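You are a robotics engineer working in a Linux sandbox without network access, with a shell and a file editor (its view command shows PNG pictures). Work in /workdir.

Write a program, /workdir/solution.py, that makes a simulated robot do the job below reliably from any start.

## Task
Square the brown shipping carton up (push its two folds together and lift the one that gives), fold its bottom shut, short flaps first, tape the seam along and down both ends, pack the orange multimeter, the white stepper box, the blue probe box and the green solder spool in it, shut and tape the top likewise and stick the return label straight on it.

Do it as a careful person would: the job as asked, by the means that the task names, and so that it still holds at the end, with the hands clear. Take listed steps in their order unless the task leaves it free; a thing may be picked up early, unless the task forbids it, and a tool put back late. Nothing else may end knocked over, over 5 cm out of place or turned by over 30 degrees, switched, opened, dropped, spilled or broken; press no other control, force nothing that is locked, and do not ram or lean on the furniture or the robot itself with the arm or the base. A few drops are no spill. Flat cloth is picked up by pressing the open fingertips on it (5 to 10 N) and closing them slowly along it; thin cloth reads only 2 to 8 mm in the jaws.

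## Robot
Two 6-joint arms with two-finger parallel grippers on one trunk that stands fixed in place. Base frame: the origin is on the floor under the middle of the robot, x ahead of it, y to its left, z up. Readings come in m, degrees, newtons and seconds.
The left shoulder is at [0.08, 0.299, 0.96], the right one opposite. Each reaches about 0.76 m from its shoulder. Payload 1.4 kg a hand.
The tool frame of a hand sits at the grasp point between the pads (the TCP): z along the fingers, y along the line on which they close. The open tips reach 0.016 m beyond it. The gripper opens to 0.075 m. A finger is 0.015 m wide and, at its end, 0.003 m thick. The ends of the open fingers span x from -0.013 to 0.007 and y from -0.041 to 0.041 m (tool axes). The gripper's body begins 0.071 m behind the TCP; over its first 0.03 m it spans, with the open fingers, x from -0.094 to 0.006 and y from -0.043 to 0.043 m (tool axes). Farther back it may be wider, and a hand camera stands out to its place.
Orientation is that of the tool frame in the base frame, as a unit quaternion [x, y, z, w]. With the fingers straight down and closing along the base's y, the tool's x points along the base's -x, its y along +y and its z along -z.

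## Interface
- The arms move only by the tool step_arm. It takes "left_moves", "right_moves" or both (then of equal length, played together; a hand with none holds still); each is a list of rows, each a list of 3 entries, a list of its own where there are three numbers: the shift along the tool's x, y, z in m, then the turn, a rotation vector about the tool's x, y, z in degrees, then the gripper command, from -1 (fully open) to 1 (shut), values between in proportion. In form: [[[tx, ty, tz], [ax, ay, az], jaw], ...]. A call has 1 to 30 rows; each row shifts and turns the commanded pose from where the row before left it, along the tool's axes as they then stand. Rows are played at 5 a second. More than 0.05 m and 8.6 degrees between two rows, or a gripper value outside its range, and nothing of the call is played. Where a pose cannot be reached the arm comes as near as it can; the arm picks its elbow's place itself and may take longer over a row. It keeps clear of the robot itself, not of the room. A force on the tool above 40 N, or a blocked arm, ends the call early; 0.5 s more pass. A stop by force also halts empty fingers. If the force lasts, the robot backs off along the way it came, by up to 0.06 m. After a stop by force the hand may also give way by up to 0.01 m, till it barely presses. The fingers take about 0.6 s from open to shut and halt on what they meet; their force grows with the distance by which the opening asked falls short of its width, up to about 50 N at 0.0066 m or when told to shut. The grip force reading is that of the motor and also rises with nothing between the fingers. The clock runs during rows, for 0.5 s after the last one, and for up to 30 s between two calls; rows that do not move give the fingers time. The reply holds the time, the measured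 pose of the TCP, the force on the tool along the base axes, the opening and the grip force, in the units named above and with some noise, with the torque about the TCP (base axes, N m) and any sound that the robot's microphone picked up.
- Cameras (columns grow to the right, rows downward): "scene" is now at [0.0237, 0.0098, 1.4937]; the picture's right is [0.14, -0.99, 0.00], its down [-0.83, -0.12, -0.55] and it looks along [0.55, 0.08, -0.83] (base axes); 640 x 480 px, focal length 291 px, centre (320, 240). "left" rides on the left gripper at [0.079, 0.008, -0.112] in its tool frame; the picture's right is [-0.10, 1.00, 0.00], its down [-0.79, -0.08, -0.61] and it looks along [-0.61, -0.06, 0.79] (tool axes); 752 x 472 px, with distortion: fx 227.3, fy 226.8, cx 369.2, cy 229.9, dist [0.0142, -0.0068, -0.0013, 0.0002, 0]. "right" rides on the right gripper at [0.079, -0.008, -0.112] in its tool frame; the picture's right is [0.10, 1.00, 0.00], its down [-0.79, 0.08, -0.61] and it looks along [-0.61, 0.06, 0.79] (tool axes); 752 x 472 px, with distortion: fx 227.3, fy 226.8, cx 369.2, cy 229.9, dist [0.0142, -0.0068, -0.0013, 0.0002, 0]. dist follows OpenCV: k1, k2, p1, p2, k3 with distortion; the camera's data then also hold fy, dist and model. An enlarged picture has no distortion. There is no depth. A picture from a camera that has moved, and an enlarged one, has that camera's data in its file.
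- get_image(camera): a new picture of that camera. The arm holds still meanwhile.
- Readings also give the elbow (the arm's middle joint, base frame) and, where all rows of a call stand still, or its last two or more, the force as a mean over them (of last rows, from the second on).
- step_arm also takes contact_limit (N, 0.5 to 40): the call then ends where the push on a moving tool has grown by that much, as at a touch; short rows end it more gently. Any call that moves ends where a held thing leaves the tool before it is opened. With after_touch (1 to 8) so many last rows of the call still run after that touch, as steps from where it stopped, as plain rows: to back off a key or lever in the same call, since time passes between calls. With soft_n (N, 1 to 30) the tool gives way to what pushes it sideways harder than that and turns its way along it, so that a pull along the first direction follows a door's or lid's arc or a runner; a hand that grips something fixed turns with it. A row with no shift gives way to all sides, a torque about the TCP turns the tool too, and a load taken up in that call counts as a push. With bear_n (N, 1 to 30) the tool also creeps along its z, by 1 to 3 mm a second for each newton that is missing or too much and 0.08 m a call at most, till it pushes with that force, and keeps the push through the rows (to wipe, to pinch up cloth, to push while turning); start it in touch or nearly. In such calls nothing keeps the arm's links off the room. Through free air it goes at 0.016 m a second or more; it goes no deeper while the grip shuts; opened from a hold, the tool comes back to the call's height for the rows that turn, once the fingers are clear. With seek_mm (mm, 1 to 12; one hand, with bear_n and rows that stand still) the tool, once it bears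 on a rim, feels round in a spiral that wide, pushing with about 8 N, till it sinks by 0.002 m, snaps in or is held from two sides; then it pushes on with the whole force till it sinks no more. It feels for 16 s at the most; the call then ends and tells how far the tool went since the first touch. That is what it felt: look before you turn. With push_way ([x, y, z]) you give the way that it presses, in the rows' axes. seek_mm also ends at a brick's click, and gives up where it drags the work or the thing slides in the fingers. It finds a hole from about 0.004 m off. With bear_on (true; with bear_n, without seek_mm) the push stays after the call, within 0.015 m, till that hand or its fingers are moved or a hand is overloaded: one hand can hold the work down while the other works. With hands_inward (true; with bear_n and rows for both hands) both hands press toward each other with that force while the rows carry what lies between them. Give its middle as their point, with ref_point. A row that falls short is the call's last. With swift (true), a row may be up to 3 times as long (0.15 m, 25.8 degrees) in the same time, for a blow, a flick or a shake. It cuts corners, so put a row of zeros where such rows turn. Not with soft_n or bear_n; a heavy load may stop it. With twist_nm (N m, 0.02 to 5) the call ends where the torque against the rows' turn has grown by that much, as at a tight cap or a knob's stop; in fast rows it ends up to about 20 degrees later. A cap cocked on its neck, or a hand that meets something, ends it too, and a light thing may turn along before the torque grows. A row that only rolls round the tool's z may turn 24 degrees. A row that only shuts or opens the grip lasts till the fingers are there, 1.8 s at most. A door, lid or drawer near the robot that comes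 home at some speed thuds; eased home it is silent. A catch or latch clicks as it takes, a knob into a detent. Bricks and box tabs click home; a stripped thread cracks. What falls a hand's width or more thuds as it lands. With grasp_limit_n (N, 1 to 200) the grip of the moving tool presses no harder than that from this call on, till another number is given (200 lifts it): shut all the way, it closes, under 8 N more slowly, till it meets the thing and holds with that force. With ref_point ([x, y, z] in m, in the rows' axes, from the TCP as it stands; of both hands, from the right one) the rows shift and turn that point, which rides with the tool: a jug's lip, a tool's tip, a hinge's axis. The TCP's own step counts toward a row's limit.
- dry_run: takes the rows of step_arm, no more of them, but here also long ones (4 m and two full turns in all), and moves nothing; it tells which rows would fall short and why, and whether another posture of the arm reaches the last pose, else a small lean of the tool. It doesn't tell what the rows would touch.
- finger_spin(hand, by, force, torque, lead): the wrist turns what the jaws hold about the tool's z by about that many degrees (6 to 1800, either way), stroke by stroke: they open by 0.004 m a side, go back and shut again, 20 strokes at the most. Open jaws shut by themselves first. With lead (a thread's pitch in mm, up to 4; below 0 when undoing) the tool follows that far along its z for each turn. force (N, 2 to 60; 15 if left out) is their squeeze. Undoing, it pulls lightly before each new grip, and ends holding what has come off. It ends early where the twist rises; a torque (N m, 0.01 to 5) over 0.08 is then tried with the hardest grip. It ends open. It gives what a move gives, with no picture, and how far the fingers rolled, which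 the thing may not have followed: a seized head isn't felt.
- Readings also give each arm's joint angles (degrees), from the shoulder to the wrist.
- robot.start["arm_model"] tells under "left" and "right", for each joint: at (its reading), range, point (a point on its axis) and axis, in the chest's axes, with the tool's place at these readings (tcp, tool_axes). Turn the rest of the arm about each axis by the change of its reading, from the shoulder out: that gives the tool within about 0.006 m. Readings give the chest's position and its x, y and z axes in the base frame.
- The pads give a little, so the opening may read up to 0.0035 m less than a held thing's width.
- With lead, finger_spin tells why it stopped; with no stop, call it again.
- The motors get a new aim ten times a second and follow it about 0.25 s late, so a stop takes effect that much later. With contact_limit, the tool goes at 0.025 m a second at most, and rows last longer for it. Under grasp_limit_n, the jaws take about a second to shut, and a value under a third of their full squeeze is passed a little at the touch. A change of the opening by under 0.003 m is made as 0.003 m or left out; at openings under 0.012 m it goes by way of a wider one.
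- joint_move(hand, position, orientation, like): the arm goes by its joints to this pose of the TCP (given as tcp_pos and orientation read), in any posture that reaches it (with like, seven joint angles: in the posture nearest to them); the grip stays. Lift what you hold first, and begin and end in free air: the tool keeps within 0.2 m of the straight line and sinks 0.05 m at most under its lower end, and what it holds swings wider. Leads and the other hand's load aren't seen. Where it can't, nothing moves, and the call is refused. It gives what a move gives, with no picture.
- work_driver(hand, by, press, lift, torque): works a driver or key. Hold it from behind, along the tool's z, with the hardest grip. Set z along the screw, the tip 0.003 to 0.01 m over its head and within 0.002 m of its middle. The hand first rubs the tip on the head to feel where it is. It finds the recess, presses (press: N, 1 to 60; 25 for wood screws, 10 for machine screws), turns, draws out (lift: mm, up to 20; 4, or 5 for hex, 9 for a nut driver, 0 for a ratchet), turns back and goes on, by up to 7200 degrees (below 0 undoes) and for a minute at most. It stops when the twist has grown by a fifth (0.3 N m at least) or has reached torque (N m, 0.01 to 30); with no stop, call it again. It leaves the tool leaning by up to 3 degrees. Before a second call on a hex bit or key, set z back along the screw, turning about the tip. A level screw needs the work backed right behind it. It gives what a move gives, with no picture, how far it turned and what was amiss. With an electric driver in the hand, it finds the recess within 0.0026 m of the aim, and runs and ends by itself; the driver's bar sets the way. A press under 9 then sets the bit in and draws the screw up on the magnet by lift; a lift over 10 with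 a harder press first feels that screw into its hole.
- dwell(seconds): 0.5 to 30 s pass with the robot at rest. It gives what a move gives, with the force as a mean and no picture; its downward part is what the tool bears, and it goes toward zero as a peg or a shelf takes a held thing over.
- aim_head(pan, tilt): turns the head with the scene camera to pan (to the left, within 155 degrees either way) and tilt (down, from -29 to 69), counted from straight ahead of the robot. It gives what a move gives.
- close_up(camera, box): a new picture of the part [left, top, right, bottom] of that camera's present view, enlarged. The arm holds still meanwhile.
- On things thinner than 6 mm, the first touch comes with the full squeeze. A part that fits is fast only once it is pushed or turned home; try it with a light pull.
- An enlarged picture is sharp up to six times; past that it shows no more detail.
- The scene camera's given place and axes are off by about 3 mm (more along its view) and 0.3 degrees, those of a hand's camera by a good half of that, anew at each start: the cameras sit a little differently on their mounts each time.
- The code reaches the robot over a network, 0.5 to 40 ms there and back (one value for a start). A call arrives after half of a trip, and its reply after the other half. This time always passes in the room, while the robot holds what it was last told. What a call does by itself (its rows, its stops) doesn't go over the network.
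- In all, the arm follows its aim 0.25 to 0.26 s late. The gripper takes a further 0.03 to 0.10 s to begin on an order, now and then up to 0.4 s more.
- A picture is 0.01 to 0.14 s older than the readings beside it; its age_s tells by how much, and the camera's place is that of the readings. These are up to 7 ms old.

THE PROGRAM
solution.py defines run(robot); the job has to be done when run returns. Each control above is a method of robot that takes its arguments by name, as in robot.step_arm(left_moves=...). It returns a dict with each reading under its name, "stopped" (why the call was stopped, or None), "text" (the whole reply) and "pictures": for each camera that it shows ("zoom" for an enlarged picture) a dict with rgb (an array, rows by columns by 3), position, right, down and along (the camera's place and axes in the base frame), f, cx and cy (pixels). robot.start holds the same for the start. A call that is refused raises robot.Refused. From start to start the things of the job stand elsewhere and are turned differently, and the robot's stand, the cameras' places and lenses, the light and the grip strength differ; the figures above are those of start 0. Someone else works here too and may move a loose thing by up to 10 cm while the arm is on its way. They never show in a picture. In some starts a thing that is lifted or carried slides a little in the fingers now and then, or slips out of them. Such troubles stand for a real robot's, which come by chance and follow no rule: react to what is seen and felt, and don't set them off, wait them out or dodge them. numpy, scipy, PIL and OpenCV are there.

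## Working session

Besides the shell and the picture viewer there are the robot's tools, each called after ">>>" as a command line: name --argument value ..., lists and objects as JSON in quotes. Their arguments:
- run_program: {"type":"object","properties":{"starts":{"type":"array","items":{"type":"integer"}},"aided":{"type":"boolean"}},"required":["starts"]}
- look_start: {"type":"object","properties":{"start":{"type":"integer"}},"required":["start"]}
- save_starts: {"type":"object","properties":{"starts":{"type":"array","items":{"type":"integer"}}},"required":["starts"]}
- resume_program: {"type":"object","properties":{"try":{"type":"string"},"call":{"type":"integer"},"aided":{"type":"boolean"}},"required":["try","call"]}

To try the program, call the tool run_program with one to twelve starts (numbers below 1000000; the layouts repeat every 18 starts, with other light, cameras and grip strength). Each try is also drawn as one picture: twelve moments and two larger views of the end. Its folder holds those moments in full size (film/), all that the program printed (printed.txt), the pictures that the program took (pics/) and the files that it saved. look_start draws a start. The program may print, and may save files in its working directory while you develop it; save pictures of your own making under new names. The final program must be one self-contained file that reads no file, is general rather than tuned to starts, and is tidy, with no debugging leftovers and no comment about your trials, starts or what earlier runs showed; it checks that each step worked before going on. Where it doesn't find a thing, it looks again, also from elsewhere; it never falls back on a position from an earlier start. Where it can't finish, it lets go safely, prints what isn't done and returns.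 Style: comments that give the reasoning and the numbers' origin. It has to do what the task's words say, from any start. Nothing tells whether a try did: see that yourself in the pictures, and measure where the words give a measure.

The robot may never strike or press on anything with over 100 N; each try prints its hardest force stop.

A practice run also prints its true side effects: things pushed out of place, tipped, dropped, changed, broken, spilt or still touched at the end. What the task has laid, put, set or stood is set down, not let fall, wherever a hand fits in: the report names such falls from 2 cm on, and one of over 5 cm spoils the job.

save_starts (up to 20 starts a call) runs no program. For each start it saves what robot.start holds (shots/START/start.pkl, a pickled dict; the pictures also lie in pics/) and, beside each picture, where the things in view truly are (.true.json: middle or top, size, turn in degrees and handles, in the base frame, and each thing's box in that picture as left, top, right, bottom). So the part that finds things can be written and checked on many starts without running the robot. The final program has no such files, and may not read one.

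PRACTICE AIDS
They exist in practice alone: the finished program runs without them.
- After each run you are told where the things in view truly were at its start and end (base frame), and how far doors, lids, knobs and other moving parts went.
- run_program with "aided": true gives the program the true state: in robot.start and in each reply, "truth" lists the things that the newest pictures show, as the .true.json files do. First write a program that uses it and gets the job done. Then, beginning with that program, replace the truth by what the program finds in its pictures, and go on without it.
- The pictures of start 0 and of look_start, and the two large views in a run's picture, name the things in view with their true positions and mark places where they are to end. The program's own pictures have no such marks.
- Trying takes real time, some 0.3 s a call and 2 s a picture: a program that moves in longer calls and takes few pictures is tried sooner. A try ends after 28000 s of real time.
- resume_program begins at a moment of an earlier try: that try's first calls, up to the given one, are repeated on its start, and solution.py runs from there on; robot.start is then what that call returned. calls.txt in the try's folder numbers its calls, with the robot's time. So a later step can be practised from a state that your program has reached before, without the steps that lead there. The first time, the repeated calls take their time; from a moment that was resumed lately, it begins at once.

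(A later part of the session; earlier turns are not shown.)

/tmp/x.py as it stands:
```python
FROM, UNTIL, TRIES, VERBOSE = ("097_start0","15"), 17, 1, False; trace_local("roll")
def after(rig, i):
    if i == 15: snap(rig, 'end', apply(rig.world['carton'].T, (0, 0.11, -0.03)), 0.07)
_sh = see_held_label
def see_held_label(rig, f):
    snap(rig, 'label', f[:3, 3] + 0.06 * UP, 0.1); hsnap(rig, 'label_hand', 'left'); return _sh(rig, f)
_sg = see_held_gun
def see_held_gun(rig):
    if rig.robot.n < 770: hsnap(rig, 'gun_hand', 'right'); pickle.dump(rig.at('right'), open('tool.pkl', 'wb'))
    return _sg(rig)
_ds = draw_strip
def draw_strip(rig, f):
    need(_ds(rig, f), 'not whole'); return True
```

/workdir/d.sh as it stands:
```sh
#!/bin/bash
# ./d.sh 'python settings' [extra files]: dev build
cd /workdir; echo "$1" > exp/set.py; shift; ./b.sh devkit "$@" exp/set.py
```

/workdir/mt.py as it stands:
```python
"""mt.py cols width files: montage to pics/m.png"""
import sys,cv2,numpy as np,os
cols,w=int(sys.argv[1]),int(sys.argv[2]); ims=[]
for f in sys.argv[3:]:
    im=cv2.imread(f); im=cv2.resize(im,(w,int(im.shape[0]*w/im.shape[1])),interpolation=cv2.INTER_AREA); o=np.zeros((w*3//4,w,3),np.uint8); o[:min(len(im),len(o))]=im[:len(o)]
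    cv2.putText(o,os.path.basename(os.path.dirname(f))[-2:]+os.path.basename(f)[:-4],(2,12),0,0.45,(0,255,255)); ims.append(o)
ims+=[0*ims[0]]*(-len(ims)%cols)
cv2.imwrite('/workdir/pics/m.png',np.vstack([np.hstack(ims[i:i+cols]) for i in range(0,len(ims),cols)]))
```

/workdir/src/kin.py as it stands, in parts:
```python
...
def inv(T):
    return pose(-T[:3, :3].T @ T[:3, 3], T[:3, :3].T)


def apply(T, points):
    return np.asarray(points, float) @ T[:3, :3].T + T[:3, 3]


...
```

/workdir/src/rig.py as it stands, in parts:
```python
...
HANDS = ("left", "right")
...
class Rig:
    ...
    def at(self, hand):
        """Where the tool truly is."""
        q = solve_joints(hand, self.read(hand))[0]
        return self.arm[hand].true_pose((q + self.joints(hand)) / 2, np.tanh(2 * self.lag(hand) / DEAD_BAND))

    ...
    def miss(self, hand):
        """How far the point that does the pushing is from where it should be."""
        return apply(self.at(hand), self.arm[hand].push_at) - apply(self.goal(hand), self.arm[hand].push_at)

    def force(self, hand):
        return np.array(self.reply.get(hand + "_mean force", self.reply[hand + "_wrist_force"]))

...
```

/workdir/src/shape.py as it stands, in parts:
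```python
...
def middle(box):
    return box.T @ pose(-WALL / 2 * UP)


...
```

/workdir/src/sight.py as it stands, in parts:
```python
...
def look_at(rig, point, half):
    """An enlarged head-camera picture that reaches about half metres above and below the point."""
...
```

View /workdir/pics/m.png

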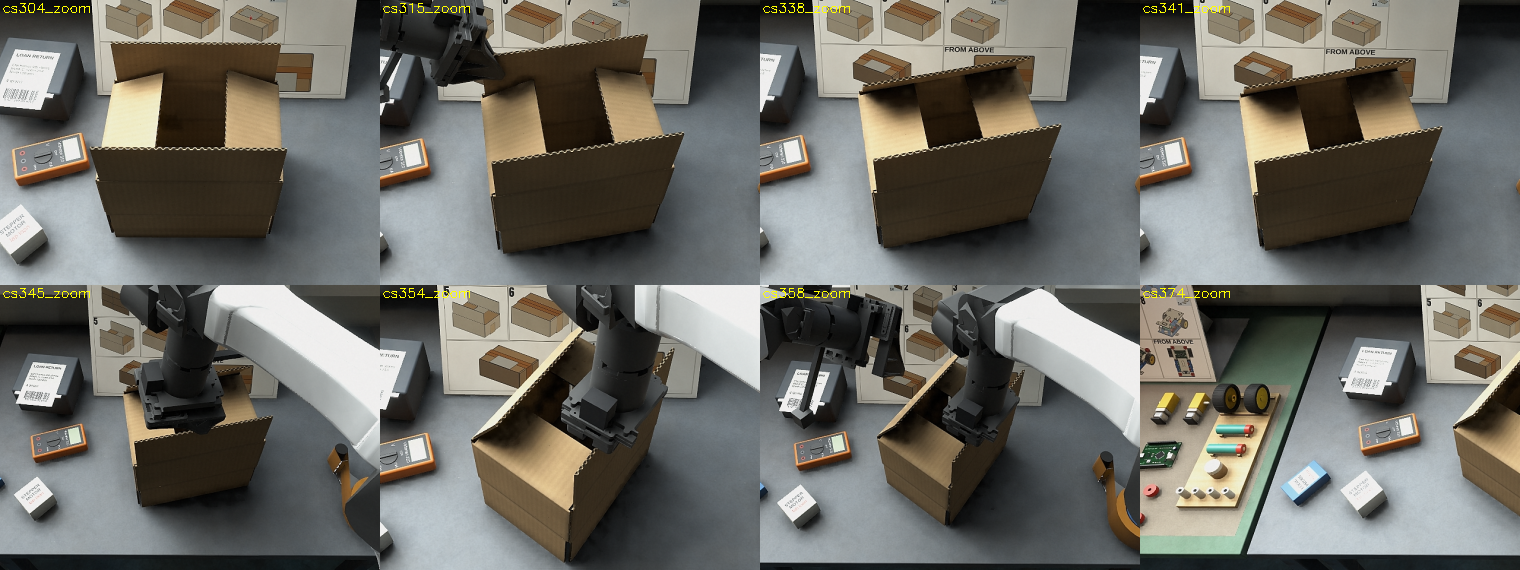

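```bash
cd /workdir && P=runs/156_start59/pics; python3 mt.py 4 380 $P/358_zoom.png $P/376_zoom.png $P/378_zoom.png $P/381_zoom.png $P/383_zoom.png $P/395_zoom.png $P/397_zoom.png $P/408_zoom.png; cat src/devkit.py | sed -n 1,185p; cat exp/x.py
```

```text
from main import *
import pickle, os, json, time, traceback
np.set_printoptions(precision=3, suppress=True, linewidth=170)
FROM, UNTIL, TRIES, SNAPS, VERBOSE = None, 99, 3, True, False
def log(*a):
    with open('log.txt', 'a') as f:
        f.write(' '.join(str(round(float(x), 4) if isinstance(x, (float, np.floating)) else x) for x in a) + '\n')
_print = print
def print(*a):
    _print(*a); log('  >>', *a)
class Counted:
    def __init__(self, robot, n=0, truth=None):
        self._r, self.n, self.start, self.Refused, self.truth = robot, n, robot.start, robot.Refused, truth or {}
        self._note(robot.start)
    def _note(self, r):
        for t in r.get('truth', []) or []:
            old = self.truth.get(t['name'])
            self.truth[t['name']] = dict(t, n=self.n)
    def __getattr__(self, name):
        f = getattr(self._r, name)
        def call(**kw):
            self.n += 1
            r = f(**kw); self._note(r)
            if r.get('stopped'): log('  STOPPED call', self.n, where(), r['stopped'][:110])
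            for line in r.get('text', '').split('\n'):
                if any(w in line.lower() for w in ('sound', 'short', 'heard', 'out of reach')) and name != 'dry_run' and (VERBOSE or line.strip(' ,').replace('rip', '').strip(' ,') != 'heard:'): log('  NOTE', self.n, where(), line[:60])
            return r
        return call
def where():
    skip = ('call', 'where', 'move', 'play', 'reach', 'settle', 'press', 'attempt', 'run', 'trial', '<lambda>', '<module>', 'wrapped', 'snap', 'log_step')
    return '/'.join([f'{x.name}:{x.lineno}' for x in traceback.extract_stack() if x.filename == where.__code__.co_filename and x.name not in skip][-2:])
class Pk(pickle.Pickler):
    def persistent_id(self, o): return o.__name__ if isinstance(o, type) and globals().get(o.__name__) is o and o.__module__ == Pk.__module__ else None
class Unpk(pickle.Unpickler):
    def persistent_load(self, n): return globals()[n]
def checkpoint(name, rig):
    robot, rig.robot = rig.robot, None
    with open(f'ck_{name}.pkl', 'wb') as f: Pk(f).dump(dict(n=robot.n, truth=robot.truth, rig=rig))
    rig.robot = robot
def restore(robot, run, name):
    d = Unpk(open(f'/workdir/runs/{run}/ck_{name}.pkl', 'rb')).load(); d['rig'].world.pop('trunk', None)
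    d['rig'].robot = Counted(robot, d['n'], d['truth'])
    for a in d['rig'].arm.values(): a.__dict__.setdefault('adrift', False)
    return d['rig']
def save(c, name):
    cv2.imwrite(f's_{name}.png', c.rgb[..., ::-1]); json.dump(dict(K=c.K.tolist(), T=c.T.tolist()), open(f's_{name}.json', 'w'))
    return c
def snap(rig, name, centre=None, half=0.2):
    if centre is None: centre = middle(rig.world['carton'])[:3, 3]
    return save(look_at(rig, np.asarray(centre, float), half), f'{rig.robot.n:04d}_{name}')
def hsnap(rig, name, hand):
    return save(rig.look(hand), f'{rig.robot.n:04d}_{name}')
def show(rig, label, hands=HANDS):
    log('   ', label, f'[{rig.robot.n}]', *[f"{h[0]}: p{rig.at(h)[:3,3]} miss{(rig.miss(h)*1000).round(1)} F{rig.force(h).round(0)} w{rig.width(h)}" for h in hands])
def true_carton(rig):
    o = ''
    for k, t in rig.robot.truth.items():
        if t['n'] != rig.robot.n: continue
        if 'now' in t and 'carton' in k and (abs(t['now']) > 3 or 'wall' in k) and k.split()[3:] not in (['back', 'wall'], ['right', 'wall']):
            o += ''.join(w[0] for w in k.split()[3:]).upper().replace('F', 'f', 1 * ('front' in k))[:2] + f"={t['now']:.0f} "
        elif k == 'brown shipping carton': o = f"{t['centre']} y{t['yaw']:.0f} t{t['tilt']} " + o
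    return o
def brief(b):
    if isinstance(b, Carton): return f"({b.x:.3f} {b.y:.3f} {b.yaw:.1f}) sk{b.skew:.1f}{' lying' * b.lying} f{b.far:.0f} n{b.near:.0f}"
    return f"({b.x:.3f} {b.y:.3f} {b.yaw:.1f})"
_see_carton = see_carton
def see_carton(rig, *a, **k):
    before = rig.world['carton']; b = _see_carton(rig, *a, **k)
    if VERBOSE or not same_place(before, b, 0.015): log('    see', rig.robot.n, where(), brief(before), '->', brief(b), '|', true_carton(rig))
    return b
_clear_hands = clear_hands
def clear_hands(rig):
    show(rig, 'at mishap'); snap(rig, 'mishap', half=0.26)
    for h in HANDS:
        if not np.allclose(rig.goal(h), parked(h), atol=0.01): hsnap(rig, 'mishap_' + h, h)
    log('    ', true_carton(rig))
    if TRIES == 1: raise Stop
    _clear_hands(rig)
_go_to_aim = Rig.go_to_aim
def go_to_aim(self, hand):
    before = self.lag(hand) - self.arm[hand].bend; _go_to_aim(self, hand)
    if 'swing' not in where() and np.abs(before - self.lag(hand) + self.arm[hand].bend).max() > 1.2: log('   resync', self.robot.n, where().split('/')[0], hand[0], (before - self.lag(hand) + self.arm[hand].bend).round(1))
Rig.go_to_aim = go_to_aim
class Stop(Exception): pass
def after(rig, i): pass
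def trial(robot):
    steps, first = job(), 0
    if FROM: rig, first = restore(robot, *FROM), int(FROM[1])
    else:
        rig = Rig(Counted(robot)); attempt(rig, "", get_bearings); attempt(rig, "", find_all)
        log('found', {k: brief(v) for k, v in rig.world.items() if hasattr(v, 'x')}, 'edge', rig.table_edge)
    for i, (name, step) in list(enumerate(steps))[first:UNTIL + 1]:
        checkpoint(str(i), rig); log(f'== {i} {name} [call {rig.robot.n} t {rig.reply["t"]:.0f}]')
        attempt(rig, "", step, TRIES)
        if SNAPS and i: snap(rig, f'step{i}'); log('    ', brief(rig.world['carton']), '|', true_carton(rig))
        after(rig, i)
    checkpoint(str(i + 1), rig); log(f'== end [call {rig.robot.n} t {rig.reply["t"]:.0f}]')
def run(robot):
    try: trial(robot)
    except Stop: pass
    except Failed as e: log('FAILED:', e)
    except Exception: log(traceback.format_exc()[-1500:])
def trace(*names, rows=False):
    """log forces after each move made directly by these functions"""
    plain = Rig.move
    def wrapped(self, paths, *a, **k):
        ok = plain(self, paths, *a, **k)
        w = where()
        if any(n in w.split('/')[-1] for n in names) and not any(x.name == 'settle' for x in traceback.extract_stack()):
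            log('   ', w.split('/')[-1], f'[{self.robot.n}]', *[f"{h[0]}: tip{apply(self.at(h), self.arm[h].push_at)} miss{(self.miss(h)*1000).round(0)} F{self.force(h).round(0)}" for h in paths])
        return ok
    Rig.move = wrapped
def trace_local(*names):
    """like trace, in the carton's frame, with the force from the servo lag"""
    plain = Rig.move
    def wrapped(self, paths, *a, **k):
        ok = plain(self, paths, *a, **k)
        w = where()
        if any(n in w.split('/')[-1] for n in names) and not any(x.name == 'settle' for x in traceback.extract_stack()):
            C = self.world['carton'].T; R = C[:3, :3].T
            log('   ', w.split('/')[0][-4:], f'[{self.robot.n}]', *[f"{h[0]}: at{(1000*apply(inv(C) @ self.at(h), self.arm[h].push_at)).round(0)} miss{(R@self.miss(h)*1000).round(0)} F{(R@self.force(h)).round(0)}" for h in paths])
        return ok
    Rig.move = wrapped
def film(*names, half=0.22):
    """a picture after each move made directly by these functions"""
    plain = Rig.move
    def wrapped(self, paths, *a, **k):
        ok = plain(self, paths, *a, **k)
        w = where().split('/')[-1]
        if any(n in w for n in names) and not any(x.name == 'settle' for x in traceback.extract_stack()):
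            snap(self, w.replace(':', ''), half=half)
            log('   ', w, f'[{self.robot.n}]', true_carton(self), *[f"{h[0]}: tip{apply(self.at(h), self.arm[h].push_at)} miss{(self.miss(h)*1000).round(0)} F{self.force(h).round(0)}" for h in paths])
        return ok
    Rig.move = wrapped
def trace_lag(*names):
    plain = Rig.move
    def wrapped(self, paths, *a, **k):
        aims = {h: self.arm[h].aim for h in paths}
        try: return plain(self, paths, *a, **k)
        finally:
            w = where()
            if any(n in w for n in names):
                def d(h):
                    g = inv(self.read(h)) @ self.arm[h].aim
                    return f"{h[0]}: lag{self.lag(h).round(0)} {1000*np.linalg.norm(g[:3,3]):.0f}mm {np.linalg.norm(rotvec(g[:3,:3])):.0f}d"
                log('   ', w.split('/')[0][-4:], f'[{self.robot.n}]', *[d(h) for h in paths])
    Rig.move = wrapped

def in_hand(rig, hand, label):
    """log the true pose of the held thing in the tool frame, and keep pictures"""
    arm = rig.arm[hand]; T = rig.at(hand)
    snap(rig, 'held_' + label, T[:3, 3], 0.2 if label != 'gun' else 0.3)
    for k, t in rig.robot.truth.items():
        if t['n'] == rig.robot.n and arm.held in k and 'feeder' not in k:
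            log('   held', label, rig.robot.n, (1000 * apply(inv(T), t['centre'])).round(0), 'yaw', t['yaw'], 'tilt', t.get('tilt'), 'w', rig.width(hand))
    hsnap(rig, 'heldhand_' + label, hand)
    pickle.dump(dict(T=T, grasp=arm.grasp, w=rig.width(hand), grey=rig.grey, box=rig.world['carton'].__dict__), open(f's_{rig.robot.n:04d}_{label}.pkl', 'wb'))
def watch_held():
    global see_held_gun, see_held_label, still_held, set_down, see_again
    g, l, st, sd, sa = see_held_gun, see_held_label, still_held, set_down, see_again
    def see_held_gun(rig):
        try: g(rig)
        finally: log('   gun', rig.robot.n, (1000 * (apply(inv(rig.arm['right'].grasp), ROLLER) - apply(inv(WORK_GRASP), ROLLER))).round(0))
    def see_held_label(rig, *a):
        T = l(rig, *a); log('   label', rig.robot.n, (1000 * T[:2, 3]).round(0), rotvec(T[:3, :3])[2].round(1)); return T
    def set_down(rig, hand, item, *a):
        hsnap(rig, 'heldhand_' + item.name.split()[0], hand); return sd(rig, hand, item, *a)
    def see_again(rig, name, cam=None):
        before = rig.world[name]; ok = sa(rig, name, cam)
        if 'go_down_on' in where().split('/')[-1] and (not ok or not same_place(before, rig.world[name], 0.004)) or ok and np.hypot(before.x - rig.world[name].x, before.y - rig.world[name].y) > 0.015:
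            log('   again', name, rig.robot.n, where().split('/')[-1], brief(before), brief(rig.world[name]) if ok else 'unseen')
        return ok
def slides(*names):
    """true carton travel along its own axes after each move made by these functions"""
    plain = Rig.move; first = []
    def wrapped(self, paths, *a, **k):
        ok = plain(self, paths, *a, **k)
        w = where()
        if any(n in w.split('/')[-1] for n in names) and not any(x.name == 'settle' for x in traceback.extract_stack()):
            look_at(self, middle(self.world['carton'])[:3, 3], 0.3)
            t = self.robot.truth['brown shipping carton']; C = self.world['carton'].T; R = C[:3, :3].T
            first.append(np.array(t['centre']))
            log('   ', w.split('/')[0][-4:], 'box', (1000 * R @ (first[-1] - first[0]))[:2].round(0), t['yaw'], *[f"{h[0]}:{(1000*apply(inv(C) @ self.at(h), self.arm[h].push_at)).round(0)} m{(R@self.miss(h)*1000).round(0)} F{(R@self.force(h)).round(0)}" for h in paths], self.heard[-22:])
        return ok
    Rig.move = wrapped
def follow(*names):
    plain = Rig.move
    def wrapped(self, paths, *a, **k):
        ok = plain(self, paths, *a, **k)
        w = where().split('/')[-1]
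        if any(n in w for n in names) and not any(x.name == 'settle' for x in traceback.extract_stack()):
            P = carton_picture(self, self.world['carton'], 0.19); save(P[0], f'{self.robot.n:04d}_f')
            a, b = fit_carton(P, self.world['carton'])
            log('   ', where(), f'[{self.robot.n}]', round(a, 2), brief(b)[:20], *[f"{h[0]}: miss{(self.miss(h)*1000).round(0)} F{self.force(h).round(0)}" for h in paths])
        return ok
    Rig.move = wrapped
def joints_log(hand, *names):
    plain = Rig.move
    def wrapped(self, paths, *a, **k):
        ok = plain(self, paths, *a, **k)
        w = where()
        if any(n in w for n in names) and hand in paths:
            arm = self.arm[hand]; s = 'S' if any(x.name == 'settle' for x in traceback.extract_stack()) else ' '
            log(w[-4:], s, self.robot.n, 'miss', (self.miss(hand)*1000).round(0), 'q', arm.joints_for(arm.goal).round(1), 'dq', (arm.joints_for(self.at(hand)) - arm.joints_for(arm.goal)).round(1), 'lag', self.lag(hand).round(1), 'h', arm.heading.round(1), 'trim', arm.trim.round(1))
        return ok
    Rig.move = wrapped
```

View /workdir/pics/m.png

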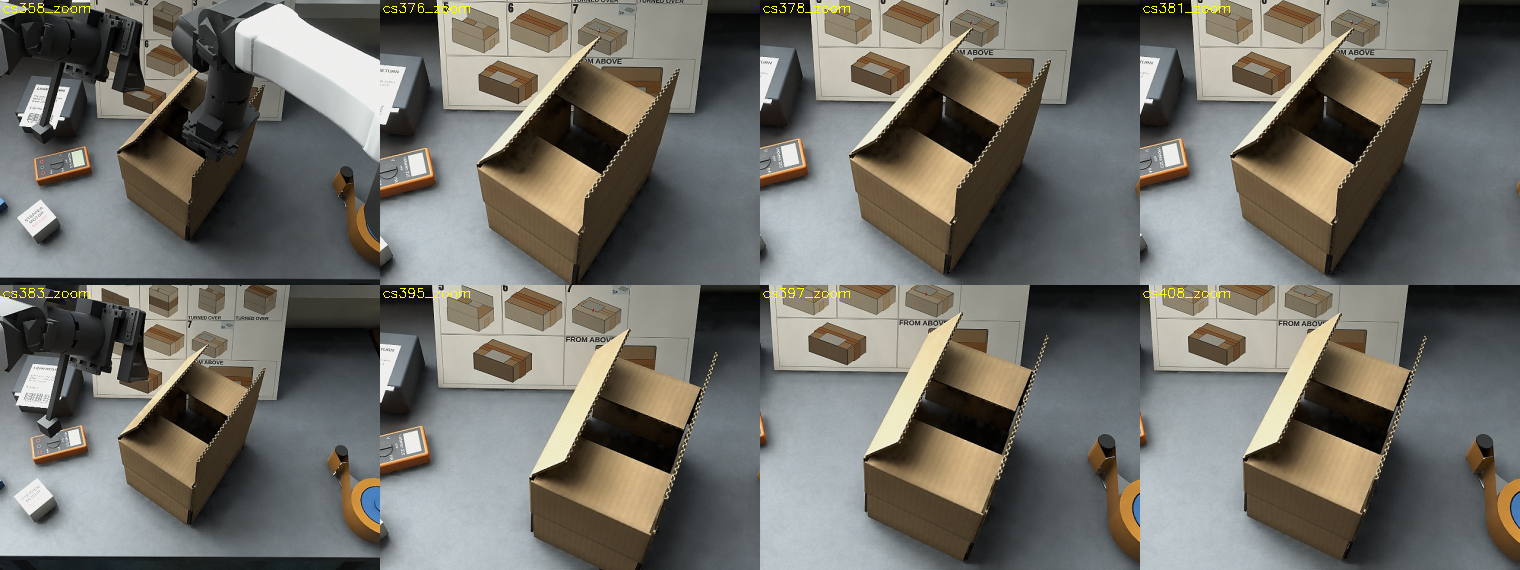

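```bash
cd /workdir && ./d.sh 'FROM, UNTIL, TRIES, VERBOSE = None, 5, 2, True; film("push_flap", "shut_long_flaps")' && grep -n "def see_carton" -B2 -A42 src/find.py && grep -n "def fit_carton" -A32 src/find.py
```

```text
187-
188-
189:def see_carton(rig, *loose, otherwise=None):
190-    """Measure the carton's place and the named other fields; it may be lying as otherwise says instead."""
191-    guesses = [rig.world["carton"]] + [otherwise] * bool(otherwise)
192-    for widely, enough in ((False, 0.8), (True, 0.7), (True, 0.55)):
193-        picture = carton_picture(rig, guesses[0], 0.3 if widely else 0.19)
194-        fits = [fit_carton(picture, guess, loose, wide) for guess in guesses for wide in {False, widely}]
195-        agrees, box = max(fits, key=lambda pair: pair[0])
196-        if agrees > enough:
197-            rig.world["carton"] = fit_carton(carton_picture(rig, box, 0.19), box, loose)[1] if widely else box
198-            return rig.world["carton"]
199-        if widely:
200-            park(rig, *[hand for hand in HANDS if rig.is_free(hand)])
201-    raise Failed("the carton is not to be seen as it should be")
202-
203-
204-def carton_moved(rig):
205-    """With hands hovering over it, only a clearly better fit elsewhere counts."""
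206-    box = rig.world["carton"]
207-    picture = cam, seen, known = carton_picture(rig, box, 0.26)
208-    agrees = agreement(drawn(cam, box), seen, known, 5)
209-    if agrees > 0.65:
210-        return False
211-    better, moved = fit_carton(picture, box, widely=True)
212-    if better < max(0.65, agrees + 0.2) or same_place(box, moved, 0.008):
213-        return False
214-    rig.world["carton"] = moved
215-    return True
174:def fit_carton(picture, guess, loose=(), widely=False):
175-    """The agreement and the carton that fits the picture best; widely, it is first searched for round the guess."""
176-    cam, seen, known = picture
177-    if widely:
178-        view = top_view(cam, guess.T[:3, 3], 0.36, 0.0025)
179-        yaws = guess.yaw + np.arange(-30, 31, 10)
180-        guess = search(view, carried_over(seen, cam, view), carried_over(known, cam, view) > 0.99, guess, yaws, near(guess))
181-    box = fit(cam, seen, known, guess, dict(x=0.002, y=0.002, yaw=1.0) | dict.fromkeys(loose, 2.0), (16, 8, 4, 2))
182-    agrees = agreement(drawn(cam, box), seen, known, 5)
183-    # A wall that has risen by a little looks like a flat one with a shadow beside it.
184-    if "skew" in loose and box.skew < FLAT + 14:
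185-        box = fit_carton(picture, replace(box, skew=FLAT))[1]
186-    return agrees, box
187-
188-
189-def see_carton(rig, *loose, otherwise=None):
190-    """Measure the carton's place and the named other fields; it may be lying as otherwise says instead."""
191-    guesses = [rig.world["carton"]] + [otherwise] * bool(otherwise)
192-    for widely, enough in ((False, 0.8), (True, 0.7), (True, 0.55)):
193-        picture = carton_picture(rig, guesses[0], 0.3 if widely else 0.19)
194-        fits = [fit_carton(picture, guess, loose, wide) for guess in guesses for wide in {False, widely}]
195-        agrees, box = max(fits, key=lambda pair: pair[0])
196-        if agrees > enough:
197-            rig.world["carton"] = fit_carton(carton_picture(rig, box, 0.19), box, loose)[1] if widely else box
198-            return rig.world["carton"]
199-        if widely:
200-            park(rig, *[hand for hand in HANDS if rig.is_free(hand)])
201-    raise Failed("the carton is not to be seen as it should be")
202-
203-
204-def carton_moved(rig):
205-    """With hands hovering over it, only a clearly better fit elsewhere counts."""
206-    box = rig.world["carton"]
```

>>> run_program --starts '[59]' --aided true

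```text
start 59: the program ran to its end; ended at 727 s after 359 calls; force stops 1, the hardest at 40 N; side effects: none; picture: runs/157_start59/film.png
truly, at the start (base frame, m): brown shipping carton middle [0.34, 0.013, 0.742], turned -86.0 degrees; orange multimeter middle [0.475, 0.228, 0.755], turned -163.0 degrees; brown shipping carton inside top [0.301, 0.01, 0.818], turned -86.0 degrees; white stepper box middle [0.349, 0.25, 0.759], turned -44.0 degrees; blue probe box middle [0.374, 0.361, 0.752], turned 50.0 degrees; green solder spool middle [0.411, -0.458, 0.754], turned -84.0 degrees; return label middle [0.584, 0.27, 0.815], turned -96.0 degrees; white sleeve middle [0.349, 0.564, 0.762], turned 90.0 degrees; white sleeve middle [0.349, 0.538, 0.762], turned 90.0 degrees; white sleeve middle [0.349, 0.512, 0.762], turned 90.0 degrees; white sleeve middle [0.349, 0.486, 0.762], turned 90.0 degrees; brown shipping carton front bottom flap middle [0.256, 0.007, 0.742], turned to 0.0 degrees (shut 90.0, open 0.0); red thumb nut middle [0.308, 0.634, 0.746], turned -90.0 degrees; ball castor middle [0.394, 0.525, 0.765], turned -90.0 degrees; brown shipping carton left bottom flap middle [0.258, 0.042, 0.748], turned to 0.0 degrees (shut 90.0, open 0.0); brown shipping carton back bottom flap middle [0.267, -0.143, 0.751], turned to 0.0 degrees (shut 90.0, open 0.0)
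truly, at the end (base frame, m): brown shipping carton middle [0.385, -0.165, 0.861], turned -17.0 degrees; orange multimeter middle [0.475, 0.228, 0.755], turned -163.0 degrees; brown shipping carton inside top [0.407, -0.092, 0.901], turned -17.0 degrees; white stepper box middle [0.349, 0.25, 0.759], turned -44.0 degrees; blue probe box middle [0.374, 0.361, 0.752], turned 50.0 degrees; green solder spool middle [0.411, -0.458, 0.754], turned -84.0 degrees; return label middle [0.584, 0.27, 0.815], turned -96.0 degrees; white sleeve middle [0.349, 0.564, 0.762], turned 90.0 degrees; white sleeve middle [0.349, 0.538, 0.762], turned 90.0 degrees; white sleeve middle [0.349, 0.512, 0.762], turned 90.0 degrees; white sleeve middle [0.349, 0.486, 0.762], turned 90.0 degrees; red thumb nut middle [0.308, 0.634, 0.746], turned -90.0 degrees; ball castor middle [0.394, 0.525, 0.765], turned -90.0 degrees; digit tube middle [0.407, -0.619, 0.778], turned -82.0 degrees; red thumb nut middle [0.359, 0.634, 0.746], turned -90.0 degrees; red thumb nut middle [0.308, 0.69, 0.746], turned -90.0 degrees
truly, parts that move: brown shipping carton front bottom flap turns from 90 (shut) to 0 (open) degrees: 0 at the start, -8.6 to 4.8 on the way, 1.3 at the end; brown shipping carton left bottom flap turns from 90 (shut) to 0 (open) degrees: 0 at the start, 0 to 129.1 on the way, 82.1 at the end; brown shipping carton back bottom flap turns from 90 (shut) to 0 (open) degrees: 0 at the start, -14.5 to 70.9 on the way, 33 at the end; brown shipping carton left wall turns from 90 (shut) to 0 (open) degrees: 2 at the start, 2 to 135 on the way, 88 at the end; brown shipping carton back wall turns from 90 (shut) to 0 (open) degrees: 178 at the start, 45 to 178 on the way, 92 at the end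; brown shipping carton front top flap turns from 90 (shut) to 0 (open) degrees: 0 at the start, 0 to 11.9 on the way, 1.5 at the end; brown shipping carton left top flap turns from 90 (shut) to 0 (open) degrees: 0 at the start, 0 to 0 on the way, 0 at the end; brown shipping carton back top flap turns from 90 (shut) to 0 (open) degrees: 0 at the start, -4.3 to 1.6 on the way, -0.1 at the end
could not : the far flap has sprung back
could not : the hands cannot clasp the carton
```

```bash
cd /workdir && grep -n -A40 "^== 4" runs/157_start59/log.txt | cut -c1-260; ls runs/157_start59/s_*.png | tail -14
```

```text
18:== 4 fold the bottom's short flaps [call 230 t 434]
19-    see 233 shut_short_flaps:1791/see_carton:2624 (0.433 0.007 0.4) sk-11.2 f0 n0 -> (0.433 0.007 0.6) sk-11.2 f0 n0 | [0.364, 0.02, 0.861] y-90 t90 
20-    see 246 crease_short:1786/see_carton:2624 (0.433 0.007 0.6) sk-11.2 f0 n0 -> (0.425 0.013 0.0) sk-3.2 f0 n0 | [0.355, 0.016, 0.861] y-90 t90 
21-    see 260 crease_short:1786/see_carton:2624 (0.425 0.013 0.0) sk-3.2 f0 n0 -> (0.426 0.008 0.1) sk-3.0 f0 n0 | [0.356, 0.011, 0.861] y-90 t90 
22-    see 272 slide:1428/see_carton:2624 (0.430 -0.040 10.0) sk-3.0 f0 n0 -> (0.425 -0.040 10.7) sk-3.0 f0 n0 | [0.359, -0.051, 0.861] y-80 t90 LB=68 LW=88 RB=68 
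23-    see 273 shut_short_flaps:1803/see_carton:2624 (0.425 -0.040 10.7) sk-3.0 f0 n0 -> (0.425 -0.040 10.7) sk-2.8 f0 n0 | [0.359, -0.051, 0.861] y-80 t90 LB=68 LW=88 RB=68 
24-    see 293 shut_short_flaps:1822/see_carton:2624 (0.425 -0.040 10.7) sk-2.8 f35 n0 -> (0.428 -0.038 11.9) sk-2.8 f32 n0 | [0.362, -0.051, 0.861] y-79 t90 
25-     (0.428 -0.038 11.9) sk-2.8 f32 n0 | [0.362, -0.051, 0.861] y-79 t90 
26-== 5 crease the bottom's long flaps [call 294 t 605]
27-    see 297 shut_long_flaps:1838/see_carton:2624 (0.428 -0.038 11.9) sk-2.8 f32 n0 -> (0.428 -0.038 11.6) sk-2.8 f33 n1 | [0.362, -0.051, 0.861] y-79 t90 
28-    see 312 slide:1428/see_carton:2624 (0.445 -0.030 55.0) sk-2.8 f33 n1 -> (0.446 -0.030 55.4) sk-2.8 f33 n1 | [0.409, -0.091, 0.862] y-35 t90 LB=82 BB=33 LW=88 RB=88 
29-    push_flap:1745 [320] [0.397, -0.107, 0.86] y-36 t90 fB=4 LB=85 BB=52 LW=88 fT=11 BT=-4 RB=89  l: tip[0.46  0.006 0.929] miss[31.  6. 18.] F[ 3.  5. 12.] r: tip[ 0.389 -0.105  0.942] miss[ -9. -15.  -0.] F[-2. -3.  4.]
30-    shut_long_flaps:1860 [322] [0.397, -0.108, 0.86] y-36 t90 fB=4 LB=86 BB=53 LW=88 fT=11 BT=-3 RB=89  l: tip[0.459 0.007 0.923] miss[30.  7. 12.] F[ 3.  4. 14.]
31-    see 332 hover:1395/see_carton:2624 (0.404 -0.092 73.0) sk-2.8 f90 n1 -> (0.403 -0.091 73.2) sk-2.8 f90 n1 | [0.385, -0.165, 0.861] y-17 t90 LB=82 BB=33 LW=88 RB=88 
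32-  >> could not : the far flap has sprung back
33-    at mishap [338] l: p[0.408 0.064 0.843] miss[-32.5  24.2 -65.6] F[-0.  0.  1.] w0.0638 r: p[ 0.374 -0.182  0.968] miss[-1.4  0.6 -0.9] F[-8. -1. -3.] w0.0
34-     [0.385, -0.165, 0.861] y-17 t90 LB=82 BB=33 LW=88 RB=88 
35-    see 355 shut_long_flaps:1838/see_carton:2624 (0.403 -0.091 73.2) sk-2.8 f90 n1 -> (0.401 -0.095 72.0) sk-2.8 f102 n20 | [0.385, -0.165, 0.861] y-17 t90 
36-    see 358 bring_back:1699/see_carton:2624 (0.401 -0.095 72.0) sk-2.8 f102 n20 -> (0.400 -0.095 72.2) sk-2.8 f102 n87 | [0.385, -0.165, 0.861] y-17 t90 
37-  >> could not : the hands cannot clasp the carton
38-    at mishap [358] l: p[0.238 0.561 1.065] miss[-1.6  1.8  4.5] F[ 2.  0. -4.] w0.0638 r: p[ 0.239 -0.562  1.067] miss[-0.8 -2.3  7.2] F[ 1. -2.  1.] w0.0
39-     [0.385, -0.165, 0.861] y-17 t90 
40-FAILED: the hands cannot clasp the carton
runs/157_start59/s_0183_step1.png
runs/157_start59/s_0204_step2.png
runs/157_start59/s_0230_step3.png
runs/157_start59/s_0294_step4.png
runs/157_start59/s_0320_push_flap1745.png
runs/157_start59/s_0322_shut_long_flaps1860.png
runs/157_start59/s_0339_mishap.png
runs/157_start59/s_0340_mishap_left.png
runs/157_start59/s_0341_mishap_right.png
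runs/157_start59/s_0359_mishap.png
```

```bash
cd /workdir && P=runs/157_start59; python3 mt.py 3 500 $P/s_0320_push_flap1745.png $P/s_0322_shut_long_flaps1860.png $P/s_0339_mishap.png; sed -n 1,17p $P/log.txt | cut -c1-200; cat src/rig.py | sed -n 95,260p
```

```text
found {'leaflet': '(0.592 -0.037 -0.3)', 'carton': '(0.332 -0.058 4.8) sk-88.0 lying f0 n0', 'gun': '(0.359 -0.387 7.2)', 'feeder': '(0.570 0.268 -6.4)', 'multimeter': '(0.462 0.226 17.5)', 'stepper b
== 0 feel for the table [call 98 t 73]
== 1 square the carton up [call 119 t 161]
    see 124 square_up:1575/see_carton:2624 (0.332 -0.058 4.8) sk-88.0 lying f0 n0 -> (0.336 -0.062 4.6) sk-88.0 lying f0 n0 | [0.34, 0.013, 0.742] y-86 t0 
    see 142 drag_flat:1530/see_carton:2624 (0.420 -0.058 0.0) sk-88.0 lying f0 n0 -> (0.421 -0.058 -0.3) sk-88.0 lying f0 n0 | [0.432, 0.016, 0.742] y-90 t0 
  STOPPED call 151 break_creases:1554/squeeze:1542 stopped in row 3 (left hand): the force on the tool passed its limit at 40 N (the readings are from after the 
    see 167 square_up:1598/see_carton:2624 (0.421 -0.059 -0.3) sk-60.0 lying f0 n0 -> (0.424 -0.056 0.5) sk-53.5 lying f0 n0 | [0.434, 0.005, 0.742] y-89 t0 LW=35 
    see 169 square_up:1598/see_carton:2624 (0.421 0.008 0.5) sk0.0 lying f0 n0 -> (0.426 0.005 2.2) sk7.7 lying f0 n0 | LW=98 
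   resync 179 park:817 l [-0.8  0.1 -0.3  0.1 -0.2 -1.3]
    see 182 square_up:1612/see_carton:2624 (0.421 -0.102 2.2) sk-6.0 lying f0 n0 -> (0.442 -0.099 6.7) sk-3.9 lying f0 n0 | [0.451, -0.093, 0.742] y-83 t0 
     (0.442 -0.099 6.7) sk-3.9 lying f0 n0 | [0.451, -0.093, 0.742] y-83 t0 
== 2 stand the carton up, bottom on top [call 183 t 336]
    see 186 stand_up:1633/see_carton:2624 (0.442 -0.099 6.7) sk-3.9 lying f0 n0 -> (0.442 -0.099 6.8) sk-3.9 lying f0 n0 | [0.451, -0.093, 0.742] y-83 t0 
    see 203 stand_up:1647/see_carton:2624 (0.430 0.000 0.0) sk-3.9 f0 n0 -> (0.433 0.007 0.4) sk-11.2 f0 n0 | [0.364, 0.02, 0.861] y-90 t90 
     (0.433 0.007 0.4) sk-11.2 f0 n0 | [0.364, 0.02, 0.861] y-90 t90 
== 3 lay the tape gun ready [call 204 t 389]
     (0.433 0.007 0.4) sk-11.2 f0 n0 | [0.364, 0.02, 0.861] y-90 t90 
        q = q - self.zero
        return min(spare + 6, np.min(q - JOINT_LOW), np.min(JOINT_HIGH - q))

    def eased(self, T, spare=0):
        """The pose itself if it is in reach, or else pitched about the fingertips by as little as will do."""
        if self.margin(T) > spare:
            return T
        tip = apply(T, TIP)
        across = np.cross(UP, tip - vec(YAW_AXIS_X, SIDE[self.hand] * YAW_AXIS_Y, 0))
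        pitched = (pose(tip, rot(across, angle)) @ pose(-tip) @ T for angle in sorted(range(-40, 41), key=abs))
        return next((P for P in pitched if self.margin(P) > spare), T)

    def command_for(self, T, push):
        """The pose to command so that the tool comes to rest at T: each joint is led by its dead band."""
        T = self.eased(T)
        q = self.joints_for(T)
        change = q - self.joints_for(self.goal)
        self.heading = np.clip(self.heading + change / 0.15, -1, 1)
        self.trim = self.trim * np.exp(-np.abs(change).max() / 30)
        self.goal, self.push = T, push
        torque = joint_torques(self.hand, q, self.push_at, self.push) + joint_torques(self.hand, q, self.weight_at, self.weight * UP)
        self.bend = torque / STIFFNESS
        q = q + (DEAD_BAND + PLAY) * self.heading + SAG + self.bend + self.trim
        return links(self.hand, np.clip(q, JOINT_LOW + 0.5, JOINT_HIGH - 0.5))[-1]


class Rig:
    """The robot, moved and read in true base-frame poses."""

    def __init__(self, robot):
        self.robot, self.reply = robot, robot.start
        self.arm = {h: Arm(h, self.read(h)) for h in HANDS}
        self.head_mount, self.offset = np.eye(4), np.zeros(3)
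        self.world, self.heard = {}, ""
        # What the survey finds: the head camera's whole view, the table's colour and edges, the leaflet's drawings.
        self.overview = self.grey = self.table_edge = self.table_sides = self.drawings = None
        # What is chosen on the way: the carton's working place, the gun's first place, and how things are held.
        self.place = self.gun_home = self.carried = self.label_side = None

    def read(self, hand):
        return pose(self.reply[hand + "_tcp_pos"], Rotation.from_quat(self.reply[hand + "_orientation"]).as_matrix())

    def joints(self, hand):
        return np.array(self.reply[hand + "_joint angles"])[[0, 1, 3, 4, 5, 6]]

    def lag(self, hand):
        return solve_joints(hand, self.arm[hand].aim)[0] - self.joints(hand)

    def at(self, hand):
        """Where the tool truly is."""
        q = solve_joints(hand, self.read(hand))[0]
        return self.arm[hand].true_pose((q + self.joints(hand)) / 2, np.tanh(2 * self.lag(hand) / DEAD_BAND))

    def goal(self, hand):
        return self.arm[hand].goal

    def miss(self, hand):
        """How far the point that does the pushing is from where it should be."""
        return apply(self.at(hand), self.arm[hand].push_at) - apply(self.goal(hand), self.arm[hand].push_at)

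    def force(self, hand):
        return np.array(self.reply.get(hand + "_mean force", self.reply[hand + "_wrist_force"]))

    def width(self, hand):
        return self.reply[hand + "_width"]

    def sounds(self):
        """What was heard during the moves since this was last asked."""
        heard, self.heard = self.heard, ""
        return heard

    def is_free(self, hand):
        """It neither pinches nor presses anything."""
        arm = self.arm[hand]
        return not arm.push.any() and (arm.held or arm.jaw < SHUT or self.width(hand) < 0.001)

    def move(self, paths, jaws=None, speed=0.03, turn=6.0, push=None, may_stop=False):
        """Move each hand straight through its poses (equally many), speed metres and turn degrees a row at most,
        while the force that it exerts changes to push."""
        paths = {h: [p] if np.ndim(p) == 2 else list(p) for h, p in paths.items()}
        for h, jaw in (jaws or {}).items():
            self.arm[h].jaw = jaw
        fine, shares = self.subdivide({h: [self.goal(h)] + paths[h] for h in paths}, speed, turn)
        aims = {}
        for h in paths:
            arm, count = self.arm[h], len(paths[h])
            wanted = np.asarray((push or {}).get(h, arm.push), float)
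            pushes = np.linspace(arm.push, wanted, count + 1) if wanted.ndim == 1 else np.vstack([arm.push, wanted])
            pushes = np.column_stack([np.interp(shares, range(count + 1), part) for part in pushes.T])
            aims[h] = [arm.aim] + [arm.command_for(T, force) for T, force in zip(fine[h], pushes)]
        rows = self.subdivide(aims, 0.049, 8.4)[0]
        while any(rows.values()):
            if not self.play(rows):
                need(may_stop, self.reply["stopped"])
                return False
        return True

    def play(self, rows):
        """Take one call's worth of poses off the lists and send them. Tells whether the call ran to its end."""
        moves, back_in_reach = {h + "_moves": [] for h in rows}, []
        for _ in range(min(30, *map(len, rows.values()))):
            for h, poses in rows.items():
                arm = self.arm[h]
                step, arm.aim = inv(arm.aim) @ poses[0], poses.pop(0)
                moves[h + "_moves"].append([step[:3, 3].tolist(), rotvec(step[:3, :3]).tolist(), arm.jaw])
                # At the very end of its reach the arm may fall short by a little without saying so.
                if solve_joints(h, arm.aim)[1] < 0:
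                    arm.adrift = True
                elif arm.adrift and not arm.push.any():
                    back_in_reach.append(h)
            if back_in_reach:
                break
        self.reply = self.robot.step_arm(**moves)
        self.heard += self.reply["text"].partition("heard:")[2].partition("\n")[0]
        stopped, text = self.reply["stopped"], self.reply["text"]
        for h in rows:
            if stopped:
                self.restart(h)
            elif h in back_in_reach or h + " hand out of reach" in text:
                self.go_to_aim(h)
        return not stopped

    @staticmethod
    def subdivide(paths, speed, turn):
        fine, shares = {h: [] for h in paths}, []
        for k in range(1, len(next(iter(paths.values())))):
            gaps = [inv(path[k - 1]) @ path[k] for path in paths.values()]
            count = max(max(np.linalg.norm(g[:3, 3]) / speed, np.linalg.norm(rotvec(g[:3, :3])) / turn) for g in gaps)
            count = max(1, int(np.ceil(count - 1e-6)))
            for h, path in paths.items():
                fine[h] += [blend(path[k - 1], path[k], (i + 1) / count) for i in range(count)]
            shares += [k - 1 + (i + 1) / count for i in range(count)]
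        return fine, shares

    def restart(self, hand):
        """After a stop the robot goes on from where the tool stands."""
        arm = self.arm[hand]
        arm.aim, arm.adrift = self.read(hand), False
        arm.goal, arm.heading, arm.trim, arm.push = self.at(hand), np.zeros(6), np.zeros(6), np.zeros(3)

    def reach(self, paths, jaws=None, within=0.0015, **options):
        """Move as above, ease to a halt, and trim the commands until the tools stand at their goals."""
        paths = {h: [self.goal(h)] + ([p] if np.ndim(p) == 2 else list(p)) for h, p in paths.items()}
        length = max(max(np.linalg.norm(p[-1][:3, 3] - p[-2][:3, 3]) for p in paths.values()), 1e-6)
        ease = [1 - left / length for left in (0.025, 0.01, 0.003) if left < 0.8 * length] + [1, 1]
        self.move({h: p[1:-1] + [blend(p[-2], p[-1], s) for s in ease] for h, p in paths.items()}, jaws, **options)
        self.settle(*paths, within=within)

    def settle(self, *hands, within=0.0015, tries=3):
        for _ in range(tries):
            off = [h for h in hands if np.linalg.norm(self.at(h)[:3, 3] - self.goal(h)[:3, 3]) > within]
            if not off:
                break
            for h in off:
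                arm = self.arm[h]
                miss = arm.joints_for(arm.goal) - arm.joints_for(self.at(h))
                # A joint that has to go on gets its miss added; one that has to turn back first crosses its dead band.
                lag, far = self.lag(h) - SAG - arm.bend, np.abs(miss) > 0.1
                onward = lag * np.sign(miss) > 0.6 * DEAD_BAND
                change = np.where(far, np.where(onward, miss, miss + 0.9 * DEAD_BAND * np.sign(miss) - lag), 0)
                heading = np.where(far, np.sign(miss), arm.heading)
                arm.trim = np.clip(arm.trim + change - (DEAD_BAND + PLAY) * (heading - arm.heading), -3, 3)
                arm.heading = heading
            self.move({h: [self.goal(h)] * 3 for h in off})

    def swing(self, hand, T):
```

View /workdir/pics/m.png

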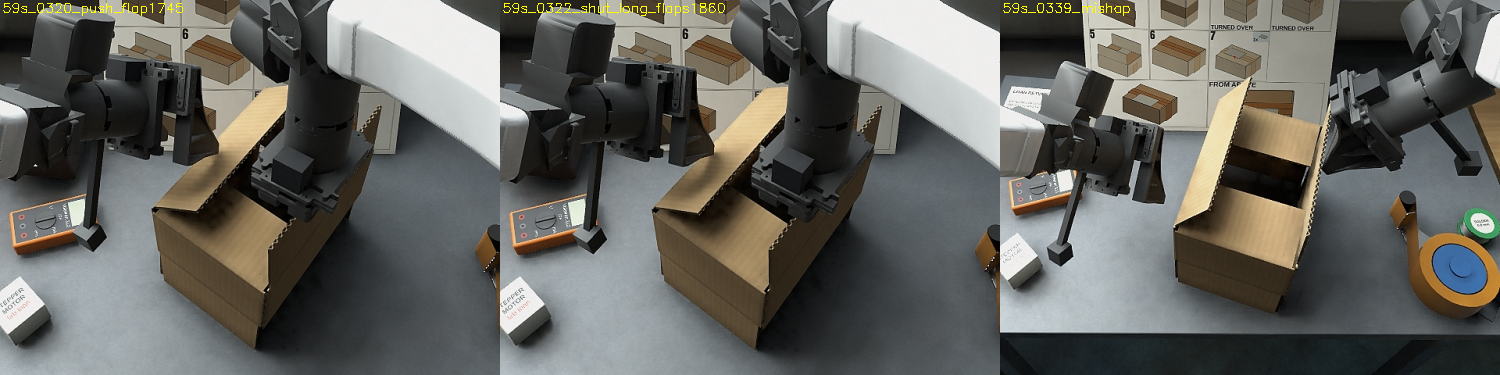

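```bash
cd /workdir && cat > exp/z.py <<'EOF'
def tell(rig, label):
    look_at(rig, middle(rig.world['carton'])[:3, 3], 0.2)
    t = rig.robot.truth; C = rig.world['carton'].T; R = C[:3, :3].T
    front = apply(inv(C), t['brown shipping carton']['centre']) if t['brown shipping carton']['n'] == rig.robot.n else np.zeros(3)
    ang = {k.split()[3][0] + k.split()[4][0]: round(v['now']) for k, v in t.items() if v['n'] == rig.robot.n and 'now' in v and 'flap' in k and 'carton' in k and abs(v['now']) > 2}
    log('  ', label, 'box', (1000 * (front[:2] + (0.075, 0))).round(0), ang, *[f"{h[0]}: at{(1000*apply(inv(C) @ rig.at(h), rig.arm[h].push_at)).round(0)} m{(R@rig.miss(h)*1000).round(0)} F{(R@rig.force(h)).round(0)}" for h in HANDS])
_push_flap = push_flap
def push_flap(rig, hand, name, finger, angles, forces=None):
    if name != 'far': return _push_flap(rig, hand, name, finger, angles, forces)
    tell(rig, 'before')
    for i, a in enumerate(angles):
        _push_flap(rig, hand, name, finger, [a], None if forces is None else [forces[i]])
        tell(rig, str(a))
    raise Stop
EOF
./d.sh 'FROM, UNTIL, TRIES, VERBOSE = ("157_start59", "5"), 5, 1, False' exp/z.py; grep -n "def leaning" -A10 src/*.py; grep -n "def flap\|def on_flap" -A6 src/carton.py; grep -n "^WALL\|^FLAP\|^HALF" src/*.py
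```

```text
src/carton.py:66:def leaning(frame, tip, toward_y, toward_x=0.0, roll=0.0, own=TIP):
src/carton.py-67-    """A hand over tip (a base-frame point) with its jaws along the frame's x and its camera towards y, then rolled and leant."""
src/carton.py-68-    R = frame[:3, :3] @ rot(LEFT, toward_x) @ rot(AHEAD, -toward_y) @ axes(-UP, LEFT) @ rot(UP, roll)
src/carton.py-69-    return pose(np.asarray(tip, float) - R @ own, R)
41:    def flap(self, name, angle=0.0):
42-        """A frame in the middle of the hinge with z along the flap, in the carton's own axes where the flap is upright."""
43-        shear, out = rot(UP, self.skew), OUT[name]
44-        hinge = pose(HALF_W * shear @ out) if out[0] else pose(HALF_L * out - SHORT_DROP * UP, shear)
45-        return self.T @ hinge @ pose(R=rot(np.cross(out, UP), angle))
46-
47:    def on_flap(self, name, angle, r, off=0.0, along=0.0):
48-        """The point r from the hinge, off the flap's middle plane outwards, and along the hinge from its middle."""
49-        return apply(self.flap(name, angle), r * UP + off * OUT[name] + along * np.abs(np.cross(UP, OUT[name])))
50-
51-    def blocks(self):
52-        blocks = []
53-        for name, out in OUT.items():
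src/carton.py:6:HALF_L, HALF_W, WALL, FLAP, CARD = 0.1115, 0.0768, 0.091, 0.076, 0.0035
```

>>> resume_program --try "157_start59" --call 294 --aided true

```text
start 59: the program ran to its end; ended at 653 s after 32 calls; force stops 1, the hardest at 40 N; side effects: pc carton back is still touched; pc carton back bottom is still touched; pc carton front bottom is still touched; picture: runs/158_start59/film.png
truly, at the start (base frame, m): brown shipping carton middle [0.34, 0.013, 0.742], turned -86.0 degrees; orange multimeter middle [0.475, 0.228, 0.755], turned -163.0 degrees; brown shipping carton inside top [0.301, 0.01, 0.818], turned -86.0 degrees; white stepper box middle [0.349, 0.25, 0.759], turned -44.0 degrees; blue probe box middle [0.374, 0.361, 0.752], turned 50.0 degrees; green solder spool middle [0.411, -0.458, 0.754], turned -84.0 degrees; return label middle [0.584, 0.27, 0.815], turned -96.0 degrees; white sleeve middle [0.349, 0.564, 0.762], turned 90.0 degrees; white sleeve middle [0.349, 0.538, 0.762], turned 90.0 degrees; white sleeve middle [0.349, 0.512, 0.762], turned 90.0 degrees; white sleeve middle [0.349, 0.486, 0.762], turned 90.0 degrees; brown shipping carton front bottom flap middle [0.256, 0.007, 0.742], turned to 0.0 degrees (shut 90.0, open 0.0); red thumb nut middle [0.308, 0.634, 0.746], turned -90.0 degrees; ball castor middle [0.394, 0.525, 0.765], turned -90.0 degrees; brown shipping carton left bottom flap middle [0.258, 0.042, 0.748], turned to 0.0 degrees (shut 90.0, open 0.0); brown shipping carton back bottom flap middle [0.267, -0.143, 0.751], turned to 0.0 degrees (shut 90.0, open 0.0)
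truly, at the end (base frame, m): brown shipping carton middle [0.409, -0.092, 0.862], turned -35.0 degrees; orange multimeter middle [0.475, 0.228, 0.755], turned -163.0 degrees; brown shipping carton inside top [0.453, -0.029, 0.902], turned -35.0 degrees; white stepper box middle [0.349, 0.25, 0.759], turned -44.0 degrees; blue probe box middle [0.374, 0.361, 0.752], turned 50.0 degrees; return label middle [0.584, 0.27, 0.815], turned -96.0 degrees; brown shipping carton front bottom flap middle [0.409, -0.092, 0.946], turned to 0.2 degrees (shut 90.0, open 0.0); brown shipping carton back bottom flap middle [0.481, -0.002, 0.908], turned to 90.3 degrees (shut 90.0, open 0.0); brown shipping carton left bottom flap middle [0.395, 0.01, 0.903], turned to 90.0 degrees (shut 90.0, open 0.0); brown shipping carton back wall middle [0.504, 0.029, 0.862], turned to 92.6 degrees (shut 90.0, open 0.0); brown shipping carton left wall middle [0.365, 0.033, 0.861], turned to 87.4 degrees (shut 90.0, open 0.0); brown shipping carton right bottom flap middle [0.517, -0.073, 0.905], turned to 90.0 degrees (shut 90.0, open 0.0); brown shipping carton back top flap middle [0.504, 0.028, 0.779], turned to 0.8 degrees (shut 90.0, open 0.0); brown shipping carton left top flap middle [0.366, 0.033, 0.781], turned to 0.0 degrees (shut 90.0, open 0.0); brown shipping carton right wall middle [0.548, -0.096, 0.863], turned to 87.4 degrees (shut 90.0, open 0.0); brown shipping carton front top flap middle [0.41, -0.092, 0.779], turned to 0.5 degrees (shut 90.0, open 0.0)
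truly, parts that move: brown shipping carton front bottom flap turns from 90 (shut) to 0 (open) degrees: 0 at the start, -8.6 to 1.3 on the way, 0.2 at the end; brown shipping carton left bottom flap turns from 90 (shut) to 0 (open) degrees: 0 at the start, 0 to 129.1 on the way, 90 at the end; brown shipping carton back bottom flap turns from 90 (shut) to 0 (open) degrees: 0 at the start, -14.5 to 90.3 on the way, 90.3 at the end; brown shipping carton left wall turns from 90 (shut) to 0 (open) degrees: 2 at the start, 2 to 135 on the way, 87.4 at the end; brown shipping carton back wall turns from 90 (shut) to 0 (open) degrees: 178 at the start, 45 to 178 on the way, 92.6 at the end; brown shipping carton front top flap turns from 90 (shut) to 0 (open) degrees: 0 at the start, 0 to 2.3 on the way, 0.5 at the end; brown shipping carton left top flap turns from 90 (shut) to 0 (open) degrees: 0 at the start, 0 to 0 on the way, 0 at the end; brown shipping carton back top flap turns from 90 (shut) to 0 (open) degrees: 0 at the start, 0 to 1.6 on the way, 0.8 at the end
```

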